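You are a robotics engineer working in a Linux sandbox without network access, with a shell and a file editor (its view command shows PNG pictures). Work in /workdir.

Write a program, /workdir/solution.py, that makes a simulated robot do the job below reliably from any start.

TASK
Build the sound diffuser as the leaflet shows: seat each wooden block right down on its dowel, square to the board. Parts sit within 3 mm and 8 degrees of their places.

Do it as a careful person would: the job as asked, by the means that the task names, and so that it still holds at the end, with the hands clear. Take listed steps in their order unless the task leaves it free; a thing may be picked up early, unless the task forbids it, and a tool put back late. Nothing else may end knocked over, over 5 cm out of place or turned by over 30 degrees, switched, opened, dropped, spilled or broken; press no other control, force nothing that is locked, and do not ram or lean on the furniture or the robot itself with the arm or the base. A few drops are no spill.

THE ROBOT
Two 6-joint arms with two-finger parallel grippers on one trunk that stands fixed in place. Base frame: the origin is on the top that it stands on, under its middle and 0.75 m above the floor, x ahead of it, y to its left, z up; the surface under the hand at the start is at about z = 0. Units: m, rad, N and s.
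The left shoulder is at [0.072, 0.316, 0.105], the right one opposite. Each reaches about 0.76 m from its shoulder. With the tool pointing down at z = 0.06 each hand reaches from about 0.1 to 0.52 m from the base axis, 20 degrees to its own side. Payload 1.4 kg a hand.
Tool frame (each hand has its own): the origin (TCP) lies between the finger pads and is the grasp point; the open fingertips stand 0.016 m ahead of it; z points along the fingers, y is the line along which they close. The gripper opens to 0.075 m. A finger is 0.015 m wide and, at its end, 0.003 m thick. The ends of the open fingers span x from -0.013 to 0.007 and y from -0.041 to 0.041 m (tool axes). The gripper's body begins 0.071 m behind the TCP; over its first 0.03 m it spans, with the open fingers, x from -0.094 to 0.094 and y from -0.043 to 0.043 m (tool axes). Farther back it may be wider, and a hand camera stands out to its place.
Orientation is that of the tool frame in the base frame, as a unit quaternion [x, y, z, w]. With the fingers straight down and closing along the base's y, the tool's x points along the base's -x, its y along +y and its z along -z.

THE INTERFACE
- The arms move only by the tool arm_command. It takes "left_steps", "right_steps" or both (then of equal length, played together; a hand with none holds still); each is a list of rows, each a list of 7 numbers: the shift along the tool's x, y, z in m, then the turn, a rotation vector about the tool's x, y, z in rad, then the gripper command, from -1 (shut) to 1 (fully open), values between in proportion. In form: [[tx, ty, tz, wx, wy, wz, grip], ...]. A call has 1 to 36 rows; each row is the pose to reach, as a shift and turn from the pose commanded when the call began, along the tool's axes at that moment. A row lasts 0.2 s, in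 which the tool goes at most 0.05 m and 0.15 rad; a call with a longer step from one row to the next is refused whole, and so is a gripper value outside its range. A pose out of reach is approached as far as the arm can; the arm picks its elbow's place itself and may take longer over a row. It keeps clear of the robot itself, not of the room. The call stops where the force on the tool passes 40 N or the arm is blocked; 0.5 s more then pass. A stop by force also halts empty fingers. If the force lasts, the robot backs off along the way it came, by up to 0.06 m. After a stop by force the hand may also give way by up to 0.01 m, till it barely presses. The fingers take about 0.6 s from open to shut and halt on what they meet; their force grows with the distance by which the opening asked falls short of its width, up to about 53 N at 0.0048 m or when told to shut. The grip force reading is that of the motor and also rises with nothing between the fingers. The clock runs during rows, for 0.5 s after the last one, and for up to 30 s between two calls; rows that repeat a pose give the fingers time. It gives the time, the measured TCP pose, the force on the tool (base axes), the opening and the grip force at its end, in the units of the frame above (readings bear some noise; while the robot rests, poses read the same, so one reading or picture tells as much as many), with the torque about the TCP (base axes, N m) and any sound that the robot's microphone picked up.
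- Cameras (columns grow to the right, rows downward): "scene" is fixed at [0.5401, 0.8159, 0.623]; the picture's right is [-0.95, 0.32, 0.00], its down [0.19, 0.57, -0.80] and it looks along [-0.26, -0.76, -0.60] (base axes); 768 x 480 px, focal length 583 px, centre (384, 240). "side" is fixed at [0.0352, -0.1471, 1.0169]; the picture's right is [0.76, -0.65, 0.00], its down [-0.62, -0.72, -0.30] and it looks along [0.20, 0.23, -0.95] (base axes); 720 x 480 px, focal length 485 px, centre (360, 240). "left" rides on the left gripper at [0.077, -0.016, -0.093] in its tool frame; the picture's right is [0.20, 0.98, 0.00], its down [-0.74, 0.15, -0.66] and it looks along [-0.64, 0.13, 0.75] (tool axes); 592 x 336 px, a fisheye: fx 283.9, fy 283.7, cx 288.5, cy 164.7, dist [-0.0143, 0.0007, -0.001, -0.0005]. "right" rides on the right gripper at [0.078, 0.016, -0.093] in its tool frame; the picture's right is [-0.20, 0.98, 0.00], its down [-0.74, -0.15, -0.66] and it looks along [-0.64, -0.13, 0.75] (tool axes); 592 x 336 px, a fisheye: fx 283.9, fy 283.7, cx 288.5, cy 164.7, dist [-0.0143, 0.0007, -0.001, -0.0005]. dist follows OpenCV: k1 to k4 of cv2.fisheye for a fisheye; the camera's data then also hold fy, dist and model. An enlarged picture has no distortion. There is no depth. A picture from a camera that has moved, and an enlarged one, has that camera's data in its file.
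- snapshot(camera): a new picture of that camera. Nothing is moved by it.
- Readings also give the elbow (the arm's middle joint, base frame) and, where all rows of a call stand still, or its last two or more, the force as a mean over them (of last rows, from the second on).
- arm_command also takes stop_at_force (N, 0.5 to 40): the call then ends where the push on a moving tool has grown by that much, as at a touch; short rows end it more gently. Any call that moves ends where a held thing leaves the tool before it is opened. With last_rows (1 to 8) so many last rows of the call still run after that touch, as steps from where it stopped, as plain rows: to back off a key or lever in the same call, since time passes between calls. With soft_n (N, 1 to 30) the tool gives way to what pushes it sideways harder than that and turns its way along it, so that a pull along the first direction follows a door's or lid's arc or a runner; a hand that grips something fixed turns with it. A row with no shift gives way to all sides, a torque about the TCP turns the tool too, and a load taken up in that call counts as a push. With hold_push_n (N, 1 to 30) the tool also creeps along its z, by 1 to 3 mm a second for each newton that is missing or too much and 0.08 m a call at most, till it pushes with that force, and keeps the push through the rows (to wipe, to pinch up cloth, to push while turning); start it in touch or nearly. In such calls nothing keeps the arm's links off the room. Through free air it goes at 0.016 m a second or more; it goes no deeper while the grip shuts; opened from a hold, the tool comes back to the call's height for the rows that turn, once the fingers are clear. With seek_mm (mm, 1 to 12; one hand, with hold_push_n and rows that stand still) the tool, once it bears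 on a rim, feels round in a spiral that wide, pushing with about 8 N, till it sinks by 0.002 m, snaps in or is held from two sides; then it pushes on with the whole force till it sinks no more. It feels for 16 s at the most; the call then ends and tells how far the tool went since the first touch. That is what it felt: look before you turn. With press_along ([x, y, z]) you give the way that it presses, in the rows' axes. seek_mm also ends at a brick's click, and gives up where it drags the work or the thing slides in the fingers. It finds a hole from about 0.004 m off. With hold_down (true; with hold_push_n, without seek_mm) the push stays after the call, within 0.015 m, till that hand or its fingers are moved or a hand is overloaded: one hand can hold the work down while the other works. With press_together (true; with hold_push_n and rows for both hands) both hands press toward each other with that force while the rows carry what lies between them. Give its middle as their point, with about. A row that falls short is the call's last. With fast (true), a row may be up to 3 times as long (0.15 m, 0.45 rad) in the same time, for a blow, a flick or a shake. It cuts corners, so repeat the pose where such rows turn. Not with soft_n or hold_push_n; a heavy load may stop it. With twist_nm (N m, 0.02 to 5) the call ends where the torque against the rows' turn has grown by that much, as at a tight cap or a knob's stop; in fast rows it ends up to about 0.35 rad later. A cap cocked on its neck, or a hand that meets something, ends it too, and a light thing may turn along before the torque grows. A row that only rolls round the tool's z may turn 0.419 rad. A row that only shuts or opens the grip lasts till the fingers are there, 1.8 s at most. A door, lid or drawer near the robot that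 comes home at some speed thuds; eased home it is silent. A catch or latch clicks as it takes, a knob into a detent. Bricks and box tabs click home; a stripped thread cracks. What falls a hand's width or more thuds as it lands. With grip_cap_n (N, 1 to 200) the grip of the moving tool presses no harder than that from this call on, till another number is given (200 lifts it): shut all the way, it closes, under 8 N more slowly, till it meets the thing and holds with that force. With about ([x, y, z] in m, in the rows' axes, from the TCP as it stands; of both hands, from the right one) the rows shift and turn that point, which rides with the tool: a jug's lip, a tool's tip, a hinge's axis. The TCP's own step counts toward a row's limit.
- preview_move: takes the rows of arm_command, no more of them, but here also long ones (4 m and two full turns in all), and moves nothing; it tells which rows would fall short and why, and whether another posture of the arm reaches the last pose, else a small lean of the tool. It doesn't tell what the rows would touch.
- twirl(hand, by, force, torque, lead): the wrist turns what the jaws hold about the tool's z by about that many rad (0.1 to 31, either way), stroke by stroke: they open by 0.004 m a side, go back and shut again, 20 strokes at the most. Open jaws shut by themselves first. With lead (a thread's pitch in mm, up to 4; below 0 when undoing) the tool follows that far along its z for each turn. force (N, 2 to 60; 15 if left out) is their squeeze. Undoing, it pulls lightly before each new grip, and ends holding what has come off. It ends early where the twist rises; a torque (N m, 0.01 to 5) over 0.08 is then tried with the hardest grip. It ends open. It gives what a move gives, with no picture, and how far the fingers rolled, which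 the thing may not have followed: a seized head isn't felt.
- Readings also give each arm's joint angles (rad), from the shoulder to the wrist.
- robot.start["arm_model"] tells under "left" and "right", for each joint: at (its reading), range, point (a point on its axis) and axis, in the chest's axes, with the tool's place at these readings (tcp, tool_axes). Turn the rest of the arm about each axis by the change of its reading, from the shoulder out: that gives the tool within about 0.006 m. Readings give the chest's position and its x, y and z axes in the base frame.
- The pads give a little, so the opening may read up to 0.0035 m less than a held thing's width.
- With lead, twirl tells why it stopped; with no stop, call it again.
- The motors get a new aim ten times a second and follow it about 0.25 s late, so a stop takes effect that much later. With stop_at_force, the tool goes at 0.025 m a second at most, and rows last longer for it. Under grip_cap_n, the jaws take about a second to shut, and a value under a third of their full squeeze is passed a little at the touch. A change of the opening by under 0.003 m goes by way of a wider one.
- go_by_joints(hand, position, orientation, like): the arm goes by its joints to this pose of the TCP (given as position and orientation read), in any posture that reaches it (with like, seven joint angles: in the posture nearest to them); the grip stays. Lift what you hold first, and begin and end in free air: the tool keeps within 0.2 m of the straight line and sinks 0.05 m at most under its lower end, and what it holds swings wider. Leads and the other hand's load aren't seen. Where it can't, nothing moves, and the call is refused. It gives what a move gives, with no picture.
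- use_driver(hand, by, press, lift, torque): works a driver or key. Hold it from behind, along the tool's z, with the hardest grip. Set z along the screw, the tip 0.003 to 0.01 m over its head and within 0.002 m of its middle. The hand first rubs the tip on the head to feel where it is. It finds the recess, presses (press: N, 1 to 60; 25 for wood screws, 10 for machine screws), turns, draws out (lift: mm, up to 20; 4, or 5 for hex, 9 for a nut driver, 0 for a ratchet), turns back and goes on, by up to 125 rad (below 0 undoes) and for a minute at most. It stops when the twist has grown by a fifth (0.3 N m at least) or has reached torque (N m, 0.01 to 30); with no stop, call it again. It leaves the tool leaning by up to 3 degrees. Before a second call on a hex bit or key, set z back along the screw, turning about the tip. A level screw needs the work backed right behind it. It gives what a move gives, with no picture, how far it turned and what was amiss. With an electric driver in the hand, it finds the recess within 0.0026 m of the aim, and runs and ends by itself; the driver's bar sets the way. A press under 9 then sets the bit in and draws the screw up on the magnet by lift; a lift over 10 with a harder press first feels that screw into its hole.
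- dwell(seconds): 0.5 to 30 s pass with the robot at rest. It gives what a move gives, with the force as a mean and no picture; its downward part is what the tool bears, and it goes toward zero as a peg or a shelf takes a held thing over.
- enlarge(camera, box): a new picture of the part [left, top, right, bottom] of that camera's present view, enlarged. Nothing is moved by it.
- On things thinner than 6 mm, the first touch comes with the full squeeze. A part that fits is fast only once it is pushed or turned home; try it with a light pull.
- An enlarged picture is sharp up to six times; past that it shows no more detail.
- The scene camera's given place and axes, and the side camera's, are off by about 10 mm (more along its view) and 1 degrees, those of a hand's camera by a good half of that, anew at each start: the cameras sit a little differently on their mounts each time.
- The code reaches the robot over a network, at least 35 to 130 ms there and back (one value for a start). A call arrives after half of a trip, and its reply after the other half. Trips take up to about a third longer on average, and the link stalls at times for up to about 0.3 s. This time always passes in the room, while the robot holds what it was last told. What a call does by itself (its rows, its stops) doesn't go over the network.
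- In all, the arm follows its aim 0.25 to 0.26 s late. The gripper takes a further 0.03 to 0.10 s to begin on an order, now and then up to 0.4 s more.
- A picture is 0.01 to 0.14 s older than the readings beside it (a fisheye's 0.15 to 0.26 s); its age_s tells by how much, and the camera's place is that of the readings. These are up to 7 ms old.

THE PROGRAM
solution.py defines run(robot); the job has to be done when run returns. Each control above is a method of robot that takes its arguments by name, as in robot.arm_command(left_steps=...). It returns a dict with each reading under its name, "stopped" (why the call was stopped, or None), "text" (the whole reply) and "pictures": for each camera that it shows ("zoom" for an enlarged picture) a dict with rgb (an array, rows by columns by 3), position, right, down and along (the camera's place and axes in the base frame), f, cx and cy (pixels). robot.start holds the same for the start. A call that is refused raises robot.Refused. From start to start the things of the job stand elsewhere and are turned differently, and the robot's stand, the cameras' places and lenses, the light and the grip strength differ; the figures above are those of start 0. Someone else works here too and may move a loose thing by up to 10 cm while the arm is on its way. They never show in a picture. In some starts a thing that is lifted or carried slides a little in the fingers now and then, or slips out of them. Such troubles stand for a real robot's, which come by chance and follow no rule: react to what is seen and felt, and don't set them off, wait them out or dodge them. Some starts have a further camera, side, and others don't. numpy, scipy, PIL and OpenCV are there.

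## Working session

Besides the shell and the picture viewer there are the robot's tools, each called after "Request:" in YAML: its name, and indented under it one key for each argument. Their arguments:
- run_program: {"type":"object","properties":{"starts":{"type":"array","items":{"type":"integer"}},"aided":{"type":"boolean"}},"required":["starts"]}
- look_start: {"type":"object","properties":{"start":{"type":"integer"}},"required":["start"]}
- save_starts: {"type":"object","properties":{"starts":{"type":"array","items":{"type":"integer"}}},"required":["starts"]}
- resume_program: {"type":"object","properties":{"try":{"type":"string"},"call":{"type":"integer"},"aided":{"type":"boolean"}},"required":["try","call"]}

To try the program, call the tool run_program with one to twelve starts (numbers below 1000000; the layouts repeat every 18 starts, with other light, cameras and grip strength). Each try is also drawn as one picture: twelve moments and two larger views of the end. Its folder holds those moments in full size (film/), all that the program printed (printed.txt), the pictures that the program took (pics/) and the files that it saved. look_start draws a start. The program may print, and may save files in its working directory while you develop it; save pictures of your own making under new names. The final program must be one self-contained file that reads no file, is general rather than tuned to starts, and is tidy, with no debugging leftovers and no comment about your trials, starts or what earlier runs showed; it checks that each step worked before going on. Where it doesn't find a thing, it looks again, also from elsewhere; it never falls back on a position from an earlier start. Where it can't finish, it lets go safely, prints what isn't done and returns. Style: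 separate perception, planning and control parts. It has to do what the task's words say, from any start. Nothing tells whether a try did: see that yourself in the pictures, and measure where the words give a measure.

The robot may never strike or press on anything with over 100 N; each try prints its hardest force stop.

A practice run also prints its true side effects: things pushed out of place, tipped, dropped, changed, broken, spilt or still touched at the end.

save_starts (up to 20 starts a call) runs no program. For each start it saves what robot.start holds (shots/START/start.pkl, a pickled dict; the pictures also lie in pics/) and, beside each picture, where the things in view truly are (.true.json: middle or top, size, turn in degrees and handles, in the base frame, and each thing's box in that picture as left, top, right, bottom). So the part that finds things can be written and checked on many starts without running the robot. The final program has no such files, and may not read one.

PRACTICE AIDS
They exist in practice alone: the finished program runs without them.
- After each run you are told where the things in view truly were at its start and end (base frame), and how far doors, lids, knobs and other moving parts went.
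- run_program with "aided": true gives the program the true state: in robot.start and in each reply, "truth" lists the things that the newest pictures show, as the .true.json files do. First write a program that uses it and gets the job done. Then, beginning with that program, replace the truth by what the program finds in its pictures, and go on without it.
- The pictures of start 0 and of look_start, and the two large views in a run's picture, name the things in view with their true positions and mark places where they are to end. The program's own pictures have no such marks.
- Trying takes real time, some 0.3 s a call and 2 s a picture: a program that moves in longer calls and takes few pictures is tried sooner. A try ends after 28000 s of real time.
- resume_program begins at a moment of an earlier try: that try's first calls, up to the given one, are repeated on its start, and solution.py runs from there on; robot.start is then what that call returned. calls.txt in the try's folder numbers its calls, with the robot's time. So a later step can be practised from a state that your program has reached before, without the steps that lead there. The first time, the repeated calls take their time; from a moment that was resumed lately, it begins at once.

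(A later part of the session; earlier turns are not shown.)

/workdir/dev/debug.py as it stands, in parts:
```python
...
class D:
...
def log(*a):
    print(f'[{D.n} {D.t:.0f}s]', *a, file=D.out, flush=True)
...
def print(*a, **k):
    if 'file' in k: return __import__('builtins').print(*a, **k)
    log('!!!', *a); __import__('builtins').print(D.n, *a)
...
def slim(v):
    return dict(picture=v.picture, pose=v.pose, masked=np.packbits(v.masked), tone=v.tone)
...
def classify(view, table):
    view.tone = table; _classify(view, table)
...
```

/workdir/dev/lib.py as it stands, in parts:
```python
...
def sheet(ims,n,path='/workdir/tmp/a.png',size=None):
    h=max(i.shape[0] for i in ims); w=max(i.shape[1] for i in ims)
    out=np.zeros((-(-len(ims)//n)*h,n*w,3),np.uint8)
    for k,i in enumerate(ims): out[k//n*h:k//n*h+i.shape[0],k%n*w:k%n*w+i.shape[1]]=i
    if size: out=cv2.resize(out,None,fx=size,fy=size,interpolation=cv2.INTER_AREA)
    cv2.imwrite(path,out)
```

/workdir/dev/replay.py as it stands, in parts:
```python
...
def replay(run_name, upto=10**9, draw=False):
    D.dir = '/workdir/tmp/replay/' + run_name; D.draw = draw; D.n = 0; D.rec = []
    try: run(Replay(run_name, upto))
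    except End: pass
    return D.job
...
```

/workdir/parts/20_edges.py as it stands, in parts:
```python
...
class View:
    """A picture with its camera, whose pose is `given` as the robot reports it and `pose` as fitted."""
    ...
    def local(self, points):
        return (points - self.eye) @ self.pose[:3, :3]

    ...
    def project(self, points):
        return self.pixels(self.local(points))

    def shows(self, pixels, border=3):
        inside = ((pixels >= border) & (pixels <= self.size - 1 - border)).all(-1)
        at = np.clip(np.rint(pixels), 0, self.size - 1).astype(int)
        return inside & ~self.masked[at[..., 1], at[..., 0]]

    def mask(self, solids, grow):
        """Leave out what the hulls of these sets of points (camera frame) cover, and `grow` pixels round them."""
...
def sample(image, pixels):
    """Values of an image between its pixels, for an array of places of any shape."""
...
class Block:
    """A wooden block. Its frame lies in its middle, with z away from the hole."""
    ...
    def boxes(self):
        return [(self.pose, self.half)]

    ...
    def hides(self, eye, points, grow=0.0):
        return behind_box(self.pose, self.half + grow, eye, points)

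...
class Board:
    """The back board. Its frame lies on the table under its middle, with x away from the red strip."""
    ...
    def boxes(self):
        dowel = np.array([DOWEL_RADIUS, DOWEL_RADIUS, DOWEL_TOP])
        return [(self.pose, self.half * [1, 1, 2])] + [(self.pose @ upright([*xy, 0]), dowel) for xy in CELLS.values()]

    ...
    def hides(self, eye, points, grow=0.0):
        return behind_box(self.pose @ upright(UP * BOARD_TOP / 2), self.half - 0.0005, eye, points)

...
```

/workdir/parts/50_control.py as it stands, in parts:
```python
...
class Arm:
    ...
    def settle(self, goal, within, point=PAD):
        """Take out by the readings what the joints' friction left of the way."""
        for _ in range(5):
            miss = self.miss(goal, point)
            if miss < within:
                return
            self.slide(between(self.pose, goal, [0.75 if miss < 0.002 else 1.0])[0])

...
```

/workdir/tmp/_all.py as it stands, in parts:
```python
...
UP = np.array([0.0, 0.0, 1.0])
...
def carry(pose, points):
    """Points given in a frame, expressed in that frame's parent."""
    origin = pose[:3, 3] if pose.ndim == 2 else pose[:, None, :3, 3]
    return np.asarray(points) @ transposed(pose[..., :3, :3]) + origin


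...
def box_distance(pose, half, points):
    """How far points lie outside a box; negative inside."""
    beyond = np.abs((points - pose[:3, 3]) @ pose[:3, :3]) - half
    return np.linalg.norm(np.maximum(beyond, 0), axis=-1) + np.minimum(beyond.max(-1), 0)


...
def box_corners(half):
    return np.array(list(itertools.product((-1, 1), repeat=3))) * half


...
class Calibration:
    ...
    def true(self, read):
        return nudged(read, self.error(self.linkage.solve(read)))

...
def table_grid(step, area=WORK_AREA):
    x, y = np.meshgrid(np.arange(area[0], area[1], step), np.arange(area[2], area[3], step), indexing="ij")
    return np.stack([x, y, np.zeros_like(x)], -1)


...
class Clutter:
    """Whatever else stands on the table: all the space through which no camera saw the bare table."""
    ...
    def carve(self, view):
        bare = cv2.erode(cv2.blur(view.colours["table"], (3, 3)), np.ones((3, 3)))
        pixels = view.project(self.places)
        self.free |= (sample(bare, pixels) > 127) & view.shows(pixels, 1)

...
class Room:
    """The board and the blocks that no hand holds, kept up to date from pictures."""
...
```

```bash
cd /workdir && cat dev/debug.py dev/build.sh dev/show.py dev/replay.py dev/lib.py tmp/drops.py tmp/sub.py tmp/plan.py; ls; ls tries 2>/dev/null | tail -30
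```

```text
# ---------------------------------------------------------------- development hooks
import os, pickle, time, traceback
np.set_printoptions(precision=1, suppress=True, linewidth=220)
class D:
    out = None; n = 0; pics = 0; rec = []; job = None; dir = '.'; draw = True; t = 0; truth = None
def log(*a):
    print(f'[{D.n} {D.t:.0f}s]', *a, file=D.out, flush=True)
def mm(tw): return np.r_[tw[:3] * 1000, np.degrees(tw[3:])]
def overlay(view, edges, k=2):
    im = (255 * (view.rgb[..., ::-1] / 255) ** .6).astype(np.uint8)
    im[view.masked] = im[view.masked] * .75 + np.array([40, 0, 0])
    im = cv2.resize(im, None, fx=k, fy=k, interpolation=cv2.INTER_CUBIC)
    for px, ok in edges:
        for p, o in zip(px, ok):
            cv2.circle(im, tuple(np.rint(((p + .5) * k - .5) * 8).astype(int).tolist()), 9, (0, 255, 0) if o else (255, 0, 255), -1, cv2.LINE_AA, 3)
    return im
def marks(e):
    if not len(e.owner): return np.zeros((0, 2)), []
    e.search(3); _, g, w = e.misses(1.3)
    return e.seen()[1], (abs(g) < 1.3) & (w > 0)
def save(view, tag):
    if not D.draw: return
    room = D.job.room
    es = getattr(view, 'marks', []) + ([marks(Edges(view, room.bodies()))] if room.board else [])
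    im = overlay(view, es, 2 if view.fisheye is not None else 1.5)
    cv2.putText(im, tag, (5, 20), 0, .7, (0, 255, 255), 2)
    cv2.imwrite(f'{D.dir}/dbg/{tag}.jpg', im)
class Recorder:
    def __init__(s, robot): s.robot = robot; s.start = robot.start; s.Refused = robot.Refused
    def __getattr__(s, name):
        def call(**k):
            r = getattr(s.robot, name)(**k); D.n += 1; D.t = r.get('time', D.t); D.truth = r.get('truth', D.truth)
            D.rec.append((name, k, r)); watch()
            if name == 'preview_move' and 'short' in r['text']: log('   preview', r['text'][:260])
            if name == 'arm_command':
                h = 'left' if 'left_steps' in k else 'right'; rows = k[h + '_steps']
                o = {a: b for a, b in k.items() if 'steps' not in a}
                if r['stopped'] or VERBOSE:
                    log('   cmd', h[0], len(rows), mm(np.array(rows[-1][:6])), o, 'F', np.array(r[h + '_force']), 'w %.1f' % (1000 * r[h + '_grip_width']), r['stopped'] or '', *[l for l in r['text'].split('\n') if 'sound' in l.lower() or 'heard' in l.lower()])
            return r
        return call
VERBOSE = False
def wrap(cls, name, after=None, before=None):
    f = getattr(cls, name)
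    def g(self, *a, **k):
        c = before(self, *a, **k) if before else None
        r = f(self, *a, **k)
        if after: after(self, r, c, *a, **k)
        return r
    setattr(cls, name, g)
def where(b):
    p = inverse(D.job.room.board.pose) @ b.pose; f = carry(p, -UP * b.length / 2)
    c = min(CELLS, key=lambda c: norm(CELLS[c] - f[:2]))
    ang = np.degrees([p[0, 2], p[1, 2], off_square(yaw_of(p))])
    if norm(CELLS[c] - f[:2]) < .025: return f'{b.kind}@{c} {(f - [*CELLS[c], BOARD_TOP]) * 1000} {ang}'
    return f'{b.kind} {b.foot * 1000} {ang}'
def after_look(eyes, r, c, arm, *a, **k):
    save(D.view, f'{D.n:03d}')
    log('look', arm.side[0], 'ok' if r is not None else 'UNLOCATED', 'moved', mm(twist_between(c, arm.pose)), where(arm.held) if arm.held else '', 'lost:' + str([b.kind for b in eyes.room.blocks if b.lost]) if any(b.lost for b in eyes.room.blocks) else '')
def after_load(eyes, r, c, arm, view):
    b = arm.held
    m = view.masked; view.masked = c[1]
    view.marks = [marks(Edges(view, [b], eyes.room.bodies()))]; view.masked = m
    log('   load', r, len(view.marks[0][1]), '%.2f' % np.mean(view.marks[0][1]) if len(view.marks[0][1]) else '', 'change', mm(twist_between(inverse(c[0]), inverse(arm.grip))), 'vs plan', mm(twist_between(inverse(D.move.grip), inverse(arm.grip))))
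def keep_view(eyes, r, c, *a): D.view = r
def keep_job(job, r, c, *a): D.job = job
wrap(Job, '__init__', keep_job)
wrap(Eyes, 'hand_view', keep_view)
wrap(Eyes, 'look', after_look, lambda eyes, arm, *a, **k: arm.pose)
wrap(Eyes, 'measure_load', after_load, lambda eyes, arm, view: (arm.grip, view.masked.copy()))
def before_take(job, m):
    D.move = m; log('=== TAKE', m.arm.side, where(m.block), 'tilt %.0f' % np.degrees(np.arccos(-m.grip[2, 2])), '' if m.block.stands else 'FALLEN z %s goal z %s' % (m.block.pose[:3, 2].round(2).tolist(), m.goal[:3, 2].round(2).tolist()), 'to', m.cell or m.goal[:2, 3] * 1000, 'strain %.1f' % m.strain, 'heading %.0f' % np.degrees(yaw_of(m.goal @ m.grip @ frame(FINGERS_DOWN))))
wrap(Job, 'take', None, before_take)
wrap(Job, 'seat', lambda job, r, c, m: log('--- SEATED', where(m.block)), lambda job, m: log('--- seat', [x * 1000 for x in way_in(job.room, m.block, m.cell) or []]))
def after_in(eyes, r, c, fixed, hand):
    for i, v in enumerate([v for _, v in fixed] + [v for _, _, v in hand]): save(v, f's{D.n:03d}_{i:02d}')
    room = eyes.room
    log('board', room.board.pose[:3, 3] * 1000, 'yaw %.2f' % np.degrees(yaw_of(room.board.pose)), 'blocks', len(room.blocks), 'missing', room.missing(), 'fixed', list(eyes.corrections))
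    for arm in eyes.arms: log(arm.side, 'mount', (arm.mount - inverse(frame(Rotation.from_quat(D.start[arm.side + '_orientation']).as_matrix(), D.start[arm.side + '_position'])) @ View(arm.first_picture).given)[:3, 3] * 1000, 'joints', np.degrees(arm.calibration.causes[:10]), 'base', arm.calibration.causes[10:13] * 1000, 'tool', arm.calibration.causes[16:19] * 1000)
    h = (room.clutter.field <= 0).sum(2)[::-1, ::-1]
    im = cv2.cvtColor(cv2.resize((h * 16).clip(0, 255).astype(np.uint8), None, fx=8, fy=8, interpolation=cv2.INTER_NEAREST), cv2.COLOR_GRAY2BGR)
    for b in room.bodies():
        p = carry(b.pose, box_corners(b.half))[:, :2]
        cv2.polylines(im, [cv2.convexHull(np.column_stack([(WORK_AREA[3] - .005 - p[:, 1]) * 800, (WORK_AREA[1] - .005 - p[:, 0]) * 800]).astype(np.int32))], True, (0, 200, 0))
    cv2.imwrite(f'{D.dir}/dbg/clutter.jpg', im)
wrap(Eyes, 'take_in', after_in)
def print(*a, **k):
    if 'file' in k: return __import__('builtins').print(*a, **k)
    log('!!!', *a); __import__('builtins').print(D.n, *a)
def watch():
    for t in D.truth or []:
        if 'centre' not in t: continue
        key = t['name']; c = np.array(t['centre']); known = D.places.setdefault(key, [])
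        held = [a for a in D.job.arms if a.held is not None and norm(a.pose[:3, 3] - c) < .1] if D.job else []
        if 'wooden' in key and not held and all(norm(c - k) > .003 for k in known) and D.job and D.job.room.board and not any(norm(b.pose[:3, 3] - c) < .02 for b in (D.job.room.blocks if D.job else [])):
            known.append(c); log('   truth', key, c * 1000, 'yaw', t.get('yaw'), 'tilt', t.get('tilt'))
D.places = {}
_run = run
def run(robot):
    os.makedirs(D.dir + '/dbg', exist_ok=True); D.out = open(D.dir + '/log.txt', 'w'); D.start = robot.start
    t = time.time()
    try:
        _run(Recorder(robot))
    except Exception:
        log(traceback.format_exc()); print(traceback.format_exc()[-300:])
    finally:
        if D.job and D.job.room.board:
            for b in D.job.room.blocks: log('END', where(b), 'LOST' * b.lost)
        log('real time', round(time.time() - t), 'cpu', round(time.process_time()))
        if D.dir == '.': pickle.dump((robot.start, D.rec), open('rec.pkl', 'wb'))
D.loads = []
def dump_load(eyes, arm, view):
    held = arm.held; board = eyes.room.board.pose
    truth = [t for t in D.truth or [] if t['name'].startswith(held.kind + ' wooden')]
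    D.loads.append(dict(n=D.n, side=arm.side, kind=held.kind, mount=arm.mount, opening=arm.opening, first=arm.first_grip, grip=arm.grip, plan=D.move.grip, board=board, truth=truth, tone=eyes.tones[arm.side], fresh=D.fresh, blocks=[(b.kind, b.pose) for b in eyes.room.blocks]))
    D.fresh = False
def after_look2(eyes, r, c, arm, *a, **k):
    if D.loads and D.loads[-1]['n'] == D.n: D.loads[-1].update(pose=D.view.pose, after=arm.grip, located=r is not None)
def fresh(*a): D.fresh = True
wrap(Eyes, 'measure_load', None, dump_load); wrap(Eyes, 'look', after_look2); wrap(Job, 'take', None, fresh)
_run2 = run
def run(robot):
    try: _run2(robot)
    finally: pickle.dump(D.loads, open(D.dir + '/loads.pkl', 'wb'))

D.fallen = []
def slim(v):
    return dict(picture=v.picture, pose=v.pose, masked=np.packbits(v.masked), tone=v.tone)
_classify = classify
def classify(view, table):
    view.tone = table; _classify(view, table)
_find_fallen = find_fallen
def find_fallen(views, kind, known, area):
    t = time.process_time(); b = _find_fallen(views, kind, known, area)
    log('find_fallen', kind, len(views), 'views', '%.0fs' % (time.process_time() - t), b and (b.pose[:3, 3] * 1000, b.pose[:3, 2].round(2).tolist(), 'rests', b.rests, [round(credit(v, b, known), 2) for v in views], [round(float(hole_evidence(v, b, known)), 2) for v in views]))
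    pickle.dump(dict(views=[slim(v) for v in views], kind=kind, board=known[0].pose, blocks=[(k.kind, k.pose) for k in known[1:]], area=area, found=b and b.pose, truth=[x for x in D.truth or [] if x['name'].startswith(kind + ' w')]), open(f'{D.dir}/fallen{D.n:03d}.pkl', 'wb'))
    for i, v in enumerate(views):
        v.marks = [marks(Edges(v, [b], known))] if b else []
        save(v, f'f{D.n:03d}_{i}')
    return b
wrap(Job, 'inspect', lambda job, r, c: [log('INSPECTED', where(b)) for b in job.room.blocks if b in job.room.crooked()])
wrap(Job, 'sweep', None, lambda job: log('SWEEP', job.room.missing()))
wrap(Room, 'check_way_up', lambda room, r, c, v, b: log('   way up', b.kind, '%.2f' % b.way_up, 'FLIPPED' * bool(c[:3, 2] @ b.pose[:3, 2] < 0)) if np.isfinite(b.way_up) else None, lambda room, v, b: b.pose)
#!/bin/bash
# build.sh [final]
cd /workdir
if [ "$1" = final ]; then cat parts/*.py > solution.py; else cat parts/*.py dev/debug.py $1 > solution.py; fi
python3 -m py_compile solution.py && mkdir -p tmp/bak && tar czf tmp/bak/$(date +%d%H%M%S).tgz parts dev && wc -l solution.py
import sys,cv2,glob,numpy as np
# show.py RUN tag tag ... [-n cols] [-s scale] [-c x0,y0,x1,y1]
a=sys.argv[1:]; o={'-n':2,'-s':.75,'-c':None}
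for k in list(o):
    if k in a: i=a.index(k); o[k]=a[i+1]; del a[i:i+2]
ims=[]; run=None
for t in a:
    if 'start' in t or '/' in t: run=t if '/' in t else 'runs/'+t; continue
    for f in sorted(glob.glob(f'/workdir/{run}/dbg/{t}.jpg')):
        im=cv2.imread(f)
        if o['-c']: x0,y0,x1,y1=map(int,o['-c'].split(',')); im=im[y0:y1,x0:x1].copy(); cv2.putText(im,t,(5,20),0,.7,(0,255,255),2)
        ims.append(im)
n=int(o['-n']); h=max(i.shape[0] for i in ims); w=max(i.shape[1] for i in ims)
out=np.zeros((-(-len(ims)//n)*h,n*w,3),np.uint8)
for k,i in enumerate(ims): out[k//n*h:k//n*h+i.shape[0],k%n*w:k%n*w+i.shape[1]]=i
s=float(o['-s']); cv2.imwrite('/workdir/tmp/a.png',cv2.resize(out,None,fx=s,fy=s,interpolation=cv2.INTER_AREA)); print(len(ims))
# replay.py RUN [upto] : runs the present parts on the recorded replies (by call order), logs to tmp/replay
import sys, pickle, os, glob, resource
sys.path.insert(0, '/workdir/dev')
src = ''.join(open(f).read() for f in sorted(glob.glob('/workdir/parts/*.py'))) + open('/workdir/dev/debug.py').read()
open('/workdir/tmp/_rep.py', 'w').write(src); os.environ.setdefault('OMP_NUM_THREADS', '1')
exec(compile(src, '/workdir/tmp/_rep.py', 'exec'))
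class End(BaseException): pass
class Replay:
    class Refused(Exception): pass
    def __init__(s, run, upto=10**9):
        s.start, s.rec = pickle.load(open(f'/workdir/runs/{run}/rec.pkl', 'rb')); s.n = 0; s.upto = upto
    def __getattr__(s, name):
        def call(**k):
            if s.n >= min(len(s.rec), s.upto): raise End
            nm, kk, r = s.rec[s.n]
            if nm != name: log('DIVERGED', s.n, nm, name); raise End
            s.n += 1
            return r
        return call
def replay(run_name, upto=10**9, draw=False):
    D.dir = '/workdir/tmp/replay/' + run_name; D.draw = draw; D.n = 0; D.rec = []
    try: run(Replay(run_name, upto))
    except End: pass
    return D.job
if __name__ == '__main__':
    replay(sys.argv[1], int(sys.argv[2]) if len(sys.argv) > 2 else 10**9, len(sys.argv) > 3)
    sys.stdout.write(f'calls {D.n} peak MB {resource.getrusage(resource.RUSAGE_SELF).ru_maxrss/1024}\n')
import glob,sys,pickle,json,os,time
_src=''.join(open(f).read() for f in sorted(glob.glob('/workdir/parts/*.py')))
open('/workdir/tmp/_all.py','w').write(_src)
exec(compile(_src,'/workdir/tmp/_all.py','exec'))
np.set_printoptions(precision=3,suppress=True,linewidth=200)
YB=[.18,-.02,-.02,.08,.08,.08,.08,.18,.13,.13,.08,.08,.08,.03,.08,-.12,.08,-.02]
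def truth_of(n):
    i=n%18; seen={}
    for c in ['side','scene','left','right']:
        for t in json.load(open(f'/workdir/shots/{i}/pics/000_{c}.true.json'))['things']:
            if 'wooden' in t['name']: seen[tuple(t['centre'])]=t
    bl=[Block(t['name'].split()[0],upright([*t['centre'][:2],t['size'][2]/2],np.radians(t['yaw']))) for t in seen.values()]
    return Board(upright([.32 if i==13 else .37,YB[i],0])),bl
def draw(view,edges,k=1,gamma=.7):
    im=(255*(view.rgb[...,::-1]/255)**gamma).astype(np.uint8)
    im=cv2.resize(im,None,fx=k,fy=k,interpolation=cv2.INTER_CUBIC)
    for e in (edges if isinstance(edges,list) else [edges]):
        if not len(e.owner): continue
        px=e.seen()[1]
        ok=np.ones(len(px),bool)
        if hasattr(e,'found'):
            _,g,w=e.misses(1.3); ok=(abs(g)<1.3)&(w>0)
        for p,o in zip(px,ok): cv2.circle(im,tuple(np.rint(((p+.5)*k-.5)*8).astype(int).tolist()),8,(0,255,0) if o else (255,0,255),-1,cv2.LINE_AA,3)
    return im
def sheet(ims,n,path='/workdir/tmp/a.png',size=None):
    h=max(i.shape[0] for i in ims); w=max(i.shape[1] for i in ims)
    out=np.zeros((-(-len(ims)//n)*h,n*w,3),np.uint8)
    for k,i in enumerate(ims): out[k//n*h:k//n*h+i.shape[0],k%n*w:k%n*w+i.shape[1]]=i
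    if size: out=cv2.resize(out,None,fx=size,fy=size,interpolation=cv2.INTER_AREA)
    cv2.imwrite(path,out)

_follow = Arm.follow
D.chance = None; D.drops = 0; D.since = 0
def follow(arm, postures):
    if D.chance is None: D.chance = np.random.default_rng(int(abs(D.start['right_force'][0] * 10) + D.start['pictures']['scene']['rgb'].sum()))
    if arm.held is not None and D.move.cell is not None:
        D.since += 1
        if D.since >= 3 and D.drops < 5:
            D.since = 0; D.drops += 1
            _play = arm.play
            def play(poses, **o):
                del arm.play
                k = int(len(poses) * D.chance.uniform(.2, 1.0)); held = arm.held
                arm.play(poses[:max(k - 3, 1)])
                tilt = D.chance.uniform(-.3, .3); last = poses[max(k - 4, 0):k]
                last = np.array([p @ frame(turn([0, tilt * (i + 1) / len(last), 0])) for i, p in enumerate(last)])
                if held.length > .04 and arm.pose[2, 3] - held.length < .05 or arm.pose[2, 3] < .08: last = poses[max(k - 4, 0):k]
                rows = arm.rows(arm.read, last); r = rows[arm.side + '_steps']
                r[-1][6] = r[max(len(r) - 2, 0)][6] = .35; r += [r[-1][:6] + [.35]] * 2 + [r[-1][:6] + [-1]] * 4
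                arm.readings.update(arm.robot.arm_command(**rows, fast=True))
                log('@@@ DROPPED', held.kind, 'from', arm.pose[:3, 3] * 1000, 'tilt %.0f' % np.degrees(tilt))
                raise Setback('injected drop')
            arm.play = play
    _follow(arm, postures)
Arm.follow = follow
def sub(path, old, new, count=1):
    path='/workdir/parts/'+path if '/' not in path else path
    s=open(path).read()
    assert s.count(old)>=1, (path, old)
    if count==1: assert s.count(old)==1, (path, old, s.count(old))
    open(path,'w').write(s.replace(old,new))
import sys; sys.path.insert(0,'/workdir/dev')
from lib import *
class R: pass
def setpose(arm,tool):
    arm.readings[arm.side+'_position']=tool[:3,3]; arm.readings[arm.side+'_orientation']=Rotation.from_matrix(tool[:3,:3]).as_quat()
for n in map(int,sys.argv[1:]):
    r=R(); r.start=pickle.load(open(f'/workdir/shots/{n}/start.pkl','rb'))
    t0=time.time(); job=Job(r); room=job.room
    room.board,room.blocks=truth_of(n); room.clutter.free[:]=True
    yb=room.board.pose[1,3]; xb=room.board.pose[0,3]
    P=room.clutter.places
    for x,y,rad,h in ((.08,-.375,.03,.065),(.04,-.465,.03,.07),(-.09,-.465,.015,.03),(.03,-.58,.07,.13)):
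        room.clutter.free[(np.hypot(P[...,0]-xb-x,P[...,1]-yb-y)<rad)&(P[...,2]<h)]=False
    room.clutter.free[(P[...,0]>xb+.14+.5*P[...,2])&(P[...,1]<yb+.15)&(P[...,2]<.15)]=False
    room.clutter.settle(room.bodies())
    def park(arm):
        h=.9*SIDES[arm.side]; setpose(arm,pointing([*arm.linkage.base+.2*np.array([np.cos(h),np.sin(h)]),.25],h,.6)); arm.readings[arm.side+'_grip_width']=OPEN; arm.asked_opening=OPEN
    for a in job.arms: park(a)
    out=[]; worst=1
    for kind in LENGTHS:
        for _ in range(12):
            if not room.loose(kind): break
            m=job.chooser.next_move(kind)
            if m is None: out.append('NONE'); break
            a=m.arm; park(a.other); b=m.block
            def route(tool):
                global worst
                sp=job.space(a); q=next(sp.routes(a.angles,a.linkage.solve(tool)),None); setpose(a,tool)
                if q is None: return 'X'
                qs=np.vstack([s+np.outer(np.linspace(0,1,20),e-s) for s,e in zip(q,q[1:])]); g=sp.clearances(qs)[0].min(); worst=min(worst,g)
                return str(len(q)-1)
            r1=route(backed(b.pose@m.grip,HOVER)); setpose(a,shifted(b.pose@m.grip,UP*LIFT))
            room.blocks.remove(b); a.held,a.grip=b,m.grip; a.readings[a.side+'_grip_width']=.04; a.asked_opening=0
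            r2=route(shifted(m.goal,way_in(room,b,m.cell)[0] if m.cell else UP*LIFT)@m.grip)
            b.pose,b.cell=m.goal,m.cell; room.blocks.append(b); a.held=None; setpose(a,backed(b.pose@m.grip,.7*HOVER)); a.readings[a.side+'_grip_width']=AJAR; a.asked_opening=OPEN
            out.append(f"{a.side[0]}{np.degrees(np.arccos(-m.grip[2,2]))*np.sign(-m.grip[2,0]):.0f}{'' if m.cell else 'R'}:{m.strain:.1f}/{r1}{r2}")
    print(n,len(room.seated()),f'{time.time()-t0:.0f}s gap {worst*1000:.0f}',' '.join(out),len(job.arms[0].lookouts),flush=True)
__pycache__
dev
parts
pics
runs
shots
solution.py
start0
tmp
```

```bash
cd /workdir && ls runs; ls runs/013_start32 | head -30; python3 -c "
import cv2,numpy as np
a=[cv2.imread('start0/pics/000_%s.png'%c) for c in ('scene','side')]
cv2.imwrite('tmp/a.png',np.hstack(a))
"; python3 -c "
import json
for t in json.load(open('shots/0/pics/000_side.true.json'))['things']:
    if 'wooden' not in t['name']: print(t)
"
```

```text
002_start1
003_start2
004_start2
005_start2
006_start105
006_start2
006_start21
006_start40
006_start59
006_start78
007_start19
007_start6
008_start19
009_start18
009_start20
009_start22
009_start23
009_start25
009_start26
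009_start27
009_start28
009_start29
009_start31
009_start33
009_start35
010_start18
010_start20
010_start22
010_start23
010_start25
010_start27
010_start29
010_start35
011_start23
012_start23
012_start24
012_start30
012_start32
012_start34
012_start36
013_start23
013_start24
013_start30
013_start32
calls.txt
dbg
fallen160.pkl
fallen308.pkl
fallen511.pkl
fallen525.pkl
fallen542.pkl
fallen556.pkl
fallen729.pkl
film
film.png
loads.pkl
log.txt
pics
printed.txt
rec.pkl
solution.py
{'name': 'head grille', 'centre': [0.41, -0.285, 0.035], 'size': [0.051, 0.051, 0.069], 'yaw': -90.0, 'tilt': 0, 'foot_top_z': [0.0, 0.069], 'box': [527, 308, 562, 337]}
{'name': 'body sleeve', 'centre': [0.45, -0.195, 0.032], 'size': [0.051, 0.051, 0.064], 'yaw': -90.0, 'tilt': 0, 'foot_top_z': [0.0, 0.064], 'box': [510, 261, 544, 292]}
{'name': 'transformer can', 'centre': [0.28, -0.285, 0.015], 'size': [0.02, 0.02, 0.03], 'yaw': -90.0, 'tilt': 0, 'foot_top_z': [0.0, 0.03], 'box': [490, 360, 504, 370]}
```

View /workdir/tmp/a.png

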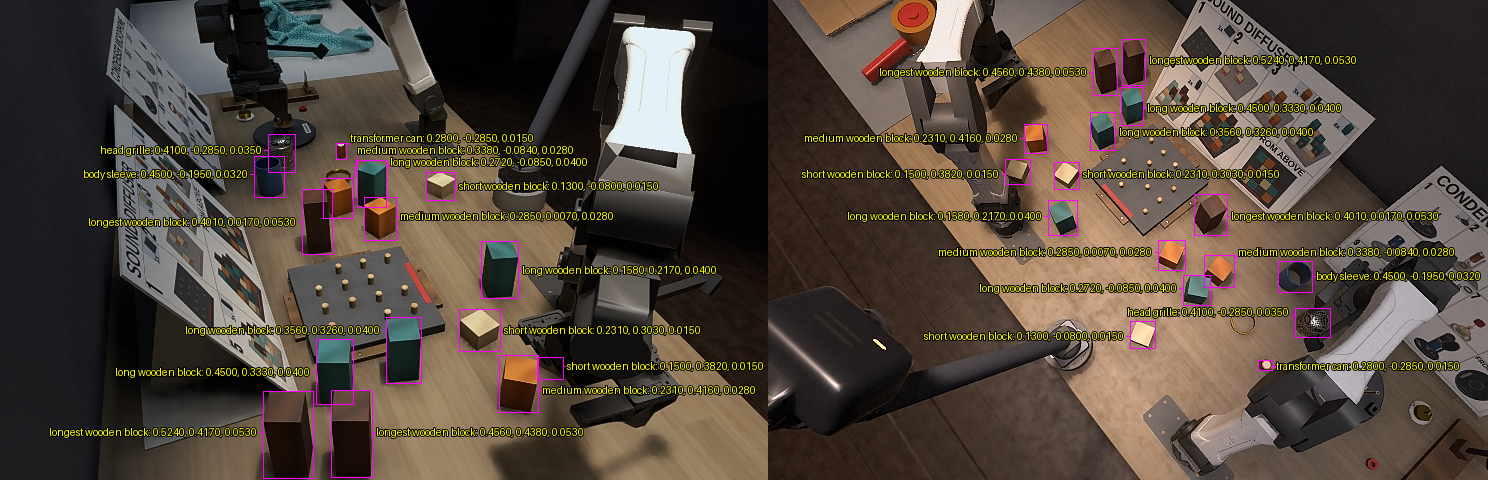

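```bash
cd /workdir && grep -n "^\[.*board \[" runs/013_*/log.txt | cut -c1-160; cat > tmp/surv.py <<'E'
import sys; sys.path.insert(0,'/workdir/dev')
from replay import *
for name in sys.argv[1:]:
    got={}
    _collect=Room.collect
    def collect(room, views):
        _collect(room, views)
        pickle.dump(dict(views=[slim(v) for v in views], board=room.board.pose, blocks=[(b.kind,b.pose) for b in room.blocks]), open(f'/workdir/tmp/surv_{name}.pkl','wb'))
        raise End
    Room.collect=collect
    replay(name)
    Room.collect=_collect
    sys.stdout.write(f'{name} {D.n}\n')
E
(python3 tmp/surv.py 013_start23 013_start24 & python3 tmp/surv.py 013_start30 013_start32; wait); ls -la tmp/surv_*
```

```text
runs/013_start23/log.txt:1:[58 121s] board [378.4  80.2   0. ] yaw 0.42 blocks 13 missing [] fixed ['side', 'scene']
runs/013_start24/log.txt:1:[55 115s] board [367.3  76.    0. ] yaw 0.21 blocks 13 missing [] fixed ['scene', 'side']
runs/013_start30/log.txt:1:[58 119s] board [369.   84.9   0. ] yaw 0.02 blocks 13 missing [] fixed ['side', 'scene']
runs/013_start32/log.txt:1:[56 115s] board [366.7  84.5   0. ] yaw -0.33 blocks 13 missing [] fixed ['scene', 'side']
013_start30 58
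013_start32 56
013_start23 58
013_start24 55
-rw-r--r-- 1 agent agent  9467209 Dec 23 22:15 tmp/surv_013_start23.pkl
-rw-r--r-- 1 agent agent 12924965 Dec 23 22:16 tmp/surv_013_start24.pkl
-rw-r--r-- 1 agent agent  9467209 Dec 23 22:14 tmp/surv_013_start30.pkl
-rw-r--r-- 1 agent agent 12924965 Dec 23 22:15 tmp/surv_013_start32.pkl
```

```bash
cd /workdir && cat > tmp/bare.py <<'E'
import sys; sys.path.insert(0,'/workdir/dev')
from lib import *
def load(name):
    d=pickle.load(open(f'/workdir/tmp/surv_{name}.pkl','rb'))
    vs=[]
    for s in d['views']:
        v=View(s['picture']); v.pose=s['pose']; v.masked=np.unpackbits(s['masked'])[:v.masked.size].reshape(v.masked.shape)>0; classify(v,s['tone']); vs.append(v)
    return vs,[Board(d['board'])]+[Block(*b) for b in d['blocks']]
if __name__=='__main__':
  ims=[]
  for name in sys.argv[1:]:
    vs,bodies=load(name)
    g=table_grid(0.002)
    seen=np.zeros(g.shape[:2]); plain=seen.copy(); col=np.zeros(g.shape)
    for v in vs:
        px=v.project(g); vis=v.shows(px,2)
        for b in bodies: vis[vis]=~b.hides(v.eye,g[vis],0.003)
        logs=np.log(v.smooth+15)
        rough=(cv2.dilate(logs,np.ones((3,3)))-cv2.erode(logs,np.ones((3,3)))).max(2)
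        ok=(sample(v.colours['table'],px)>127)&(sample(rough,px)<.2)
        seen+=vis; plain+=vis&ok; col+=vis[...,None]*sample(v.smooth,px)
    col=np.uint8(col/np.maximum(seen,1)[...,None])[::-1,::-1,::-1]
    sh=np.uint8(255*plain/(seen+.5))[::-1,::-1]
    ims+=[col,cv2.cvtColor(sh,8)]
  sheet(ims,2)
E
python3 tmp/bare.py 013_start23 013_start24 013_start32
```

```text
(no output)
```

View /workdir/tmp/a.png

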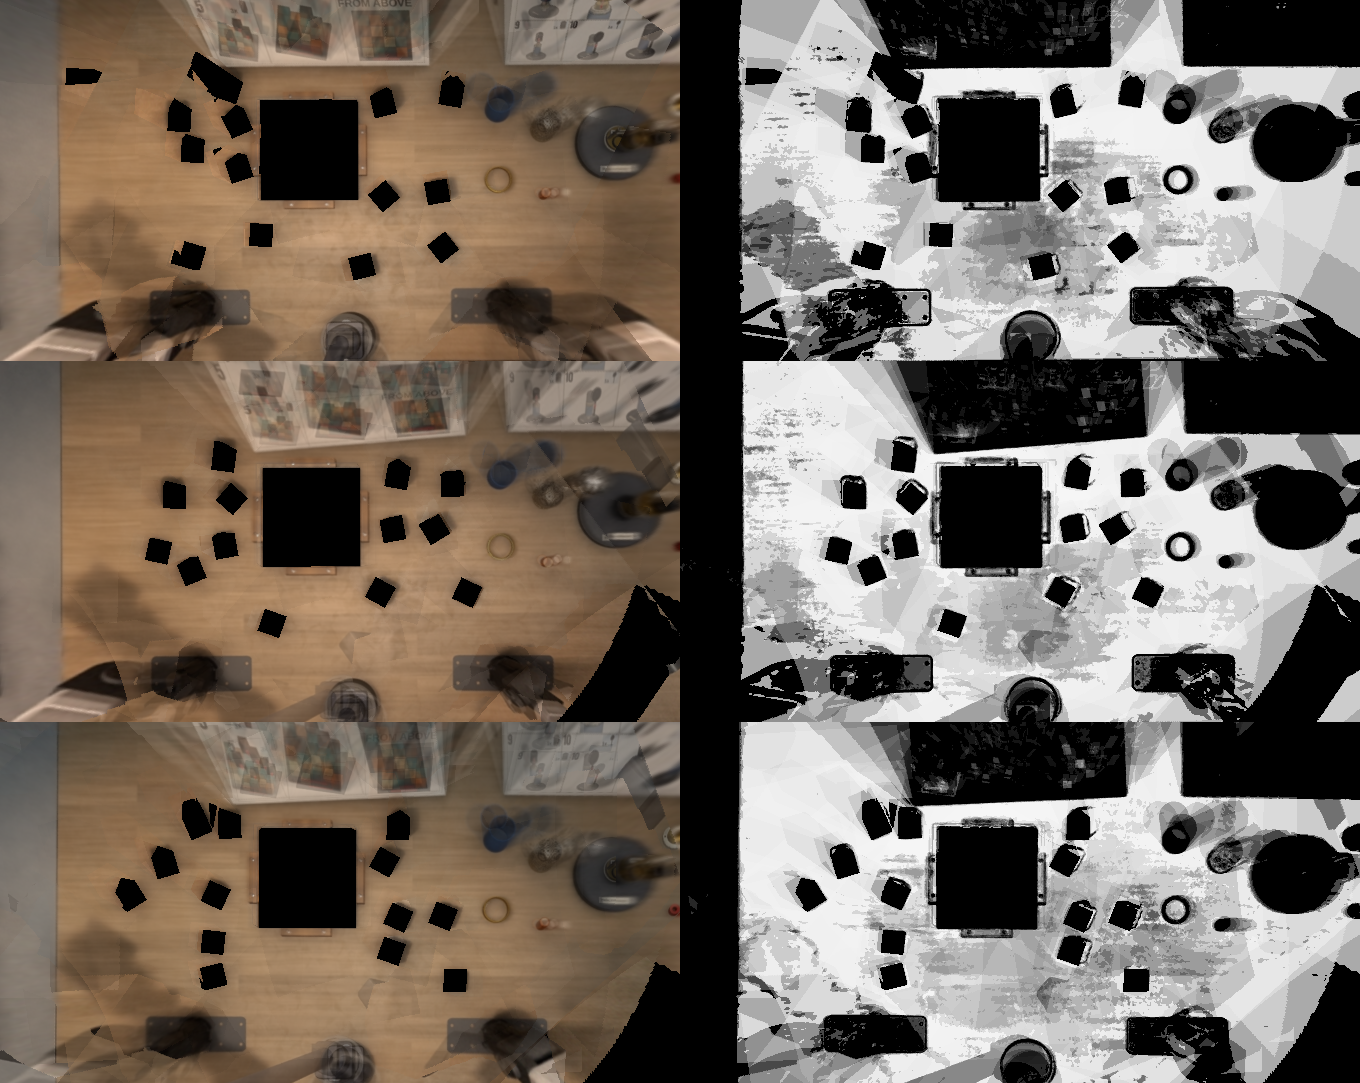

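```bash
cd /workdir && cat > tmp/bare2.py <<'E'
import sys; sys.path.insert(0,'/workdir/tmp')
from bare import *
ims=[]
for name in sys.argv[1:]:
    vs,bodies=load(name)
    for mode in (0,1):
        c=Clutter()
        for v in vs:
            logs=np.log(v.smooth+15)
            rough=(cv2.dilate(logs,np.ones((3,3)))-cv2.erode(logs,np.ones((3,3)))).max(2)
            t=v.colours['table']
            if mode: v.colours['table']=np.uint8(t*(rough<.2))
            c.carve(v); v.colours['table']=t
        c.settle(bodies)
        h=(c.field<=0).sum(2)[::-1,::-1]
        ims.append(cv2.cvtColor(cv2.resize((h*16+(h>0)*40).clip(0,255).astype(np.uint8),None,fx=5,fy=5,interpolation=0),8))
sheet(ims,2)
E
python3 tmp/bare2.py 013_start23 013_start24 013_start32
```

```text
(no output)
```

View /workdir/tmp/a.png

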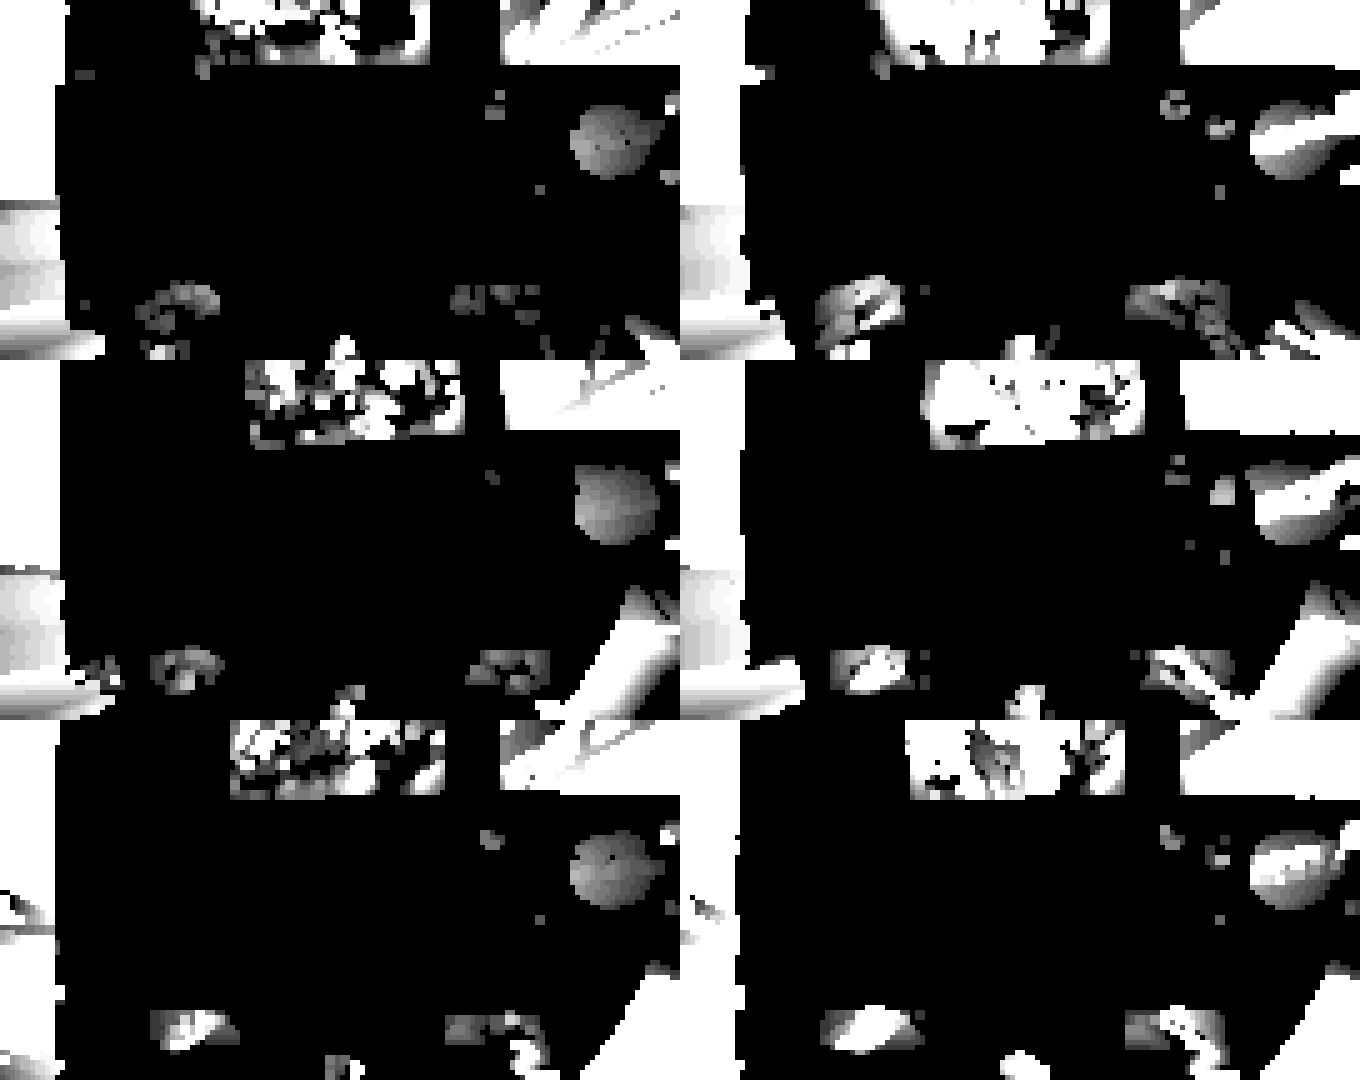

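```bash
cd /workdir && cat > tmp/bare2.py <<'E'
import sys; sys.path.insert(0,'/workdir/tmp')
from bare import *
ims=[]
STEP=.01
P=table_grid(STEP)[:, :, None] + np.outer(np.arange(0.0, .21, STEP), UP)
for name in sys.argv[1:]:
    vs,bodies=load(name)
    looks=np.zeros(P.shape[:3]); clear=looks.copy()
    t0=time.time()
    for v in vs:
        rough=cv2.morphologyEx(np.log(v.smooth+15),cv2.MORPH_GRADIENT,np.ones((3,3))).max(2)>.22
        bare=cv2.erode(np.uint8(v.colours['table']*~rough),np.ones((2,2)))
        v.mask([v.local(carry(b.pose,box_corners(b.boxes[0][1]))) for b in bodies],2)
        px=v.project(P); sh=v.shows(px,1)
        looks+=sh; clear+=sh&(sample(bare,px)>127)
    print(time.time()-t0)
    for mode in (0,1):
        free=(clear>=.3*looks+.2)|(clear>=4) if mode==0 else (clear>=.25*looks+.3)|(clear>=3)
        free[...,0]=clear[...,0]>.3*looks[...,0]
        for b in bodies: free|=(box_distance(*b.boxes[0],P[:,:,1])<b.surround)[...,None]
        free|=P[...,2]>.15
        h=np.logical_and.accumulate(~free,axis=2).sum(2)
        h=ndimage.grey_closing(h,3)
        h=h[::-1,::-1]
        ims.append(cv2.cvtColor(cv2.resize((h*13+(h>0)*40).clip(0,255).astype(np.uint8),None,fx=5,fy=5,interpolation=0),8))
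        print(h[:,:][int((.68-.45)/.01)-4:int((.68-.45)/.01)+10,int((.70+.295)/.01)-5:int((.70+.295)/.01)+14]) if name.endswith('32') else 0
sheet(ims,2)
E
python3 tmp/bare2.py 013_start23 013_start24 013_start32
```

```text
0.5323708057403564
0.6943409442901611
0.6674134731292725
[[ 0  0  0  0  5  5  4  3  1  0  0  0  0  0  0  0  0  0  0]
 [ 0  0  0  7  7  7  6  5  2  0  0  0  0  0  0  0  0  0  0]
 [ 0  0  7  8  9  9  8  6  3  0  0  0  0  0  0  0  0  0  0]
 [ 0  0  8  9 10  9  9  7  2  0  0  0  0  0  0  1  0  0  0]
 [ 0  0 10 10 10 10  9  8  0  0  0  0  0  0  3  3  3  1  0]
 [ 0  0 11 11 11 11 11  0  0  0  0  0  0  6  6  5  4  2  0]
 [ 0  0  0 10 10 10  0  0  0  0  0  0  8  8  8  7  6  3  0]
 [ 0  0  0  0  0  0  0  0  0  0  0  1  8  9  9  8  6  0  0]
 [ 0  0  0  0  0  0  0  0  0  0  0  4 10 10 10 10  7  0  0]
 [ 0  0  0  0  0  0  0  0  0  0  0 11 11 10 10 10  1  0  0]
 [ 0  0  0  0  0  0  0  0  0  0  0  0 12 16 13  0  0  0  0]
 [ 0  0  0  0  0  0  0  0  0  0  0  0  0  0  0  0  0  0  0]
 [ 0  0  0  0  0  0  0  0  0  0  0  0  0  0  0  0  0  0  0]
 [ 0  0  0  0  0  0  0  0  0  0  0  0  0  0  0  0  0  0  0]]
[[ 0  0  0  0  5  5  4  3  1  0  0  0  0  0  0  0  0  0  0]
 [ 0  0  0  7  7  7  6  5  2  0  0  0  0  0  0  0  0  0  0]
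 [ 0  0  1  8  9  9  8  6  3  0  0  0  0  0  0  0  0  0  0]
 [ 0  0  8  9 10  9  9  7  2  0  0  0  0  0  0  1  0  0  0]
 [ 0  0 10 10 10 10  9  8  0  0  0  0  0  0  3  3  3  1  0]
 [ 0  0  9 10 11 11 11  0  0  0  0  0  0  6  6  5  4  2  0]
 [ 0  0  0 10 10 10  0  0  0  0  0  0  8  8  8  7  6  3  0]
 [ 0  0  0  0  0  0  0  0  0  0  0  1  8  9  9  8  6  0  0]
 [ 0  0  0  0  0  0  0  0  0  0  0  4 10 10 10 10  7  0  0]
 [ 0  0  0  0  0  0  0  0  0  0  0 11 11 10 10 10  1  0  0]
 [ 0  0  0  0  0  0  0  0  0  0  0  0 12 16 13  0  0  0  0]
 [ 0  0  0  0  0  0  0  0  0  0  0  0  0  0  0  0  0  0  0]
 [ 0  0  0  0  0  0  0  0  0  0  0  0  0  0  0  0  0  0  0]
 [ 0  0  0  0  0  0  0  0  0  0  0  0  0  0  0  0  0  0  0]]
```

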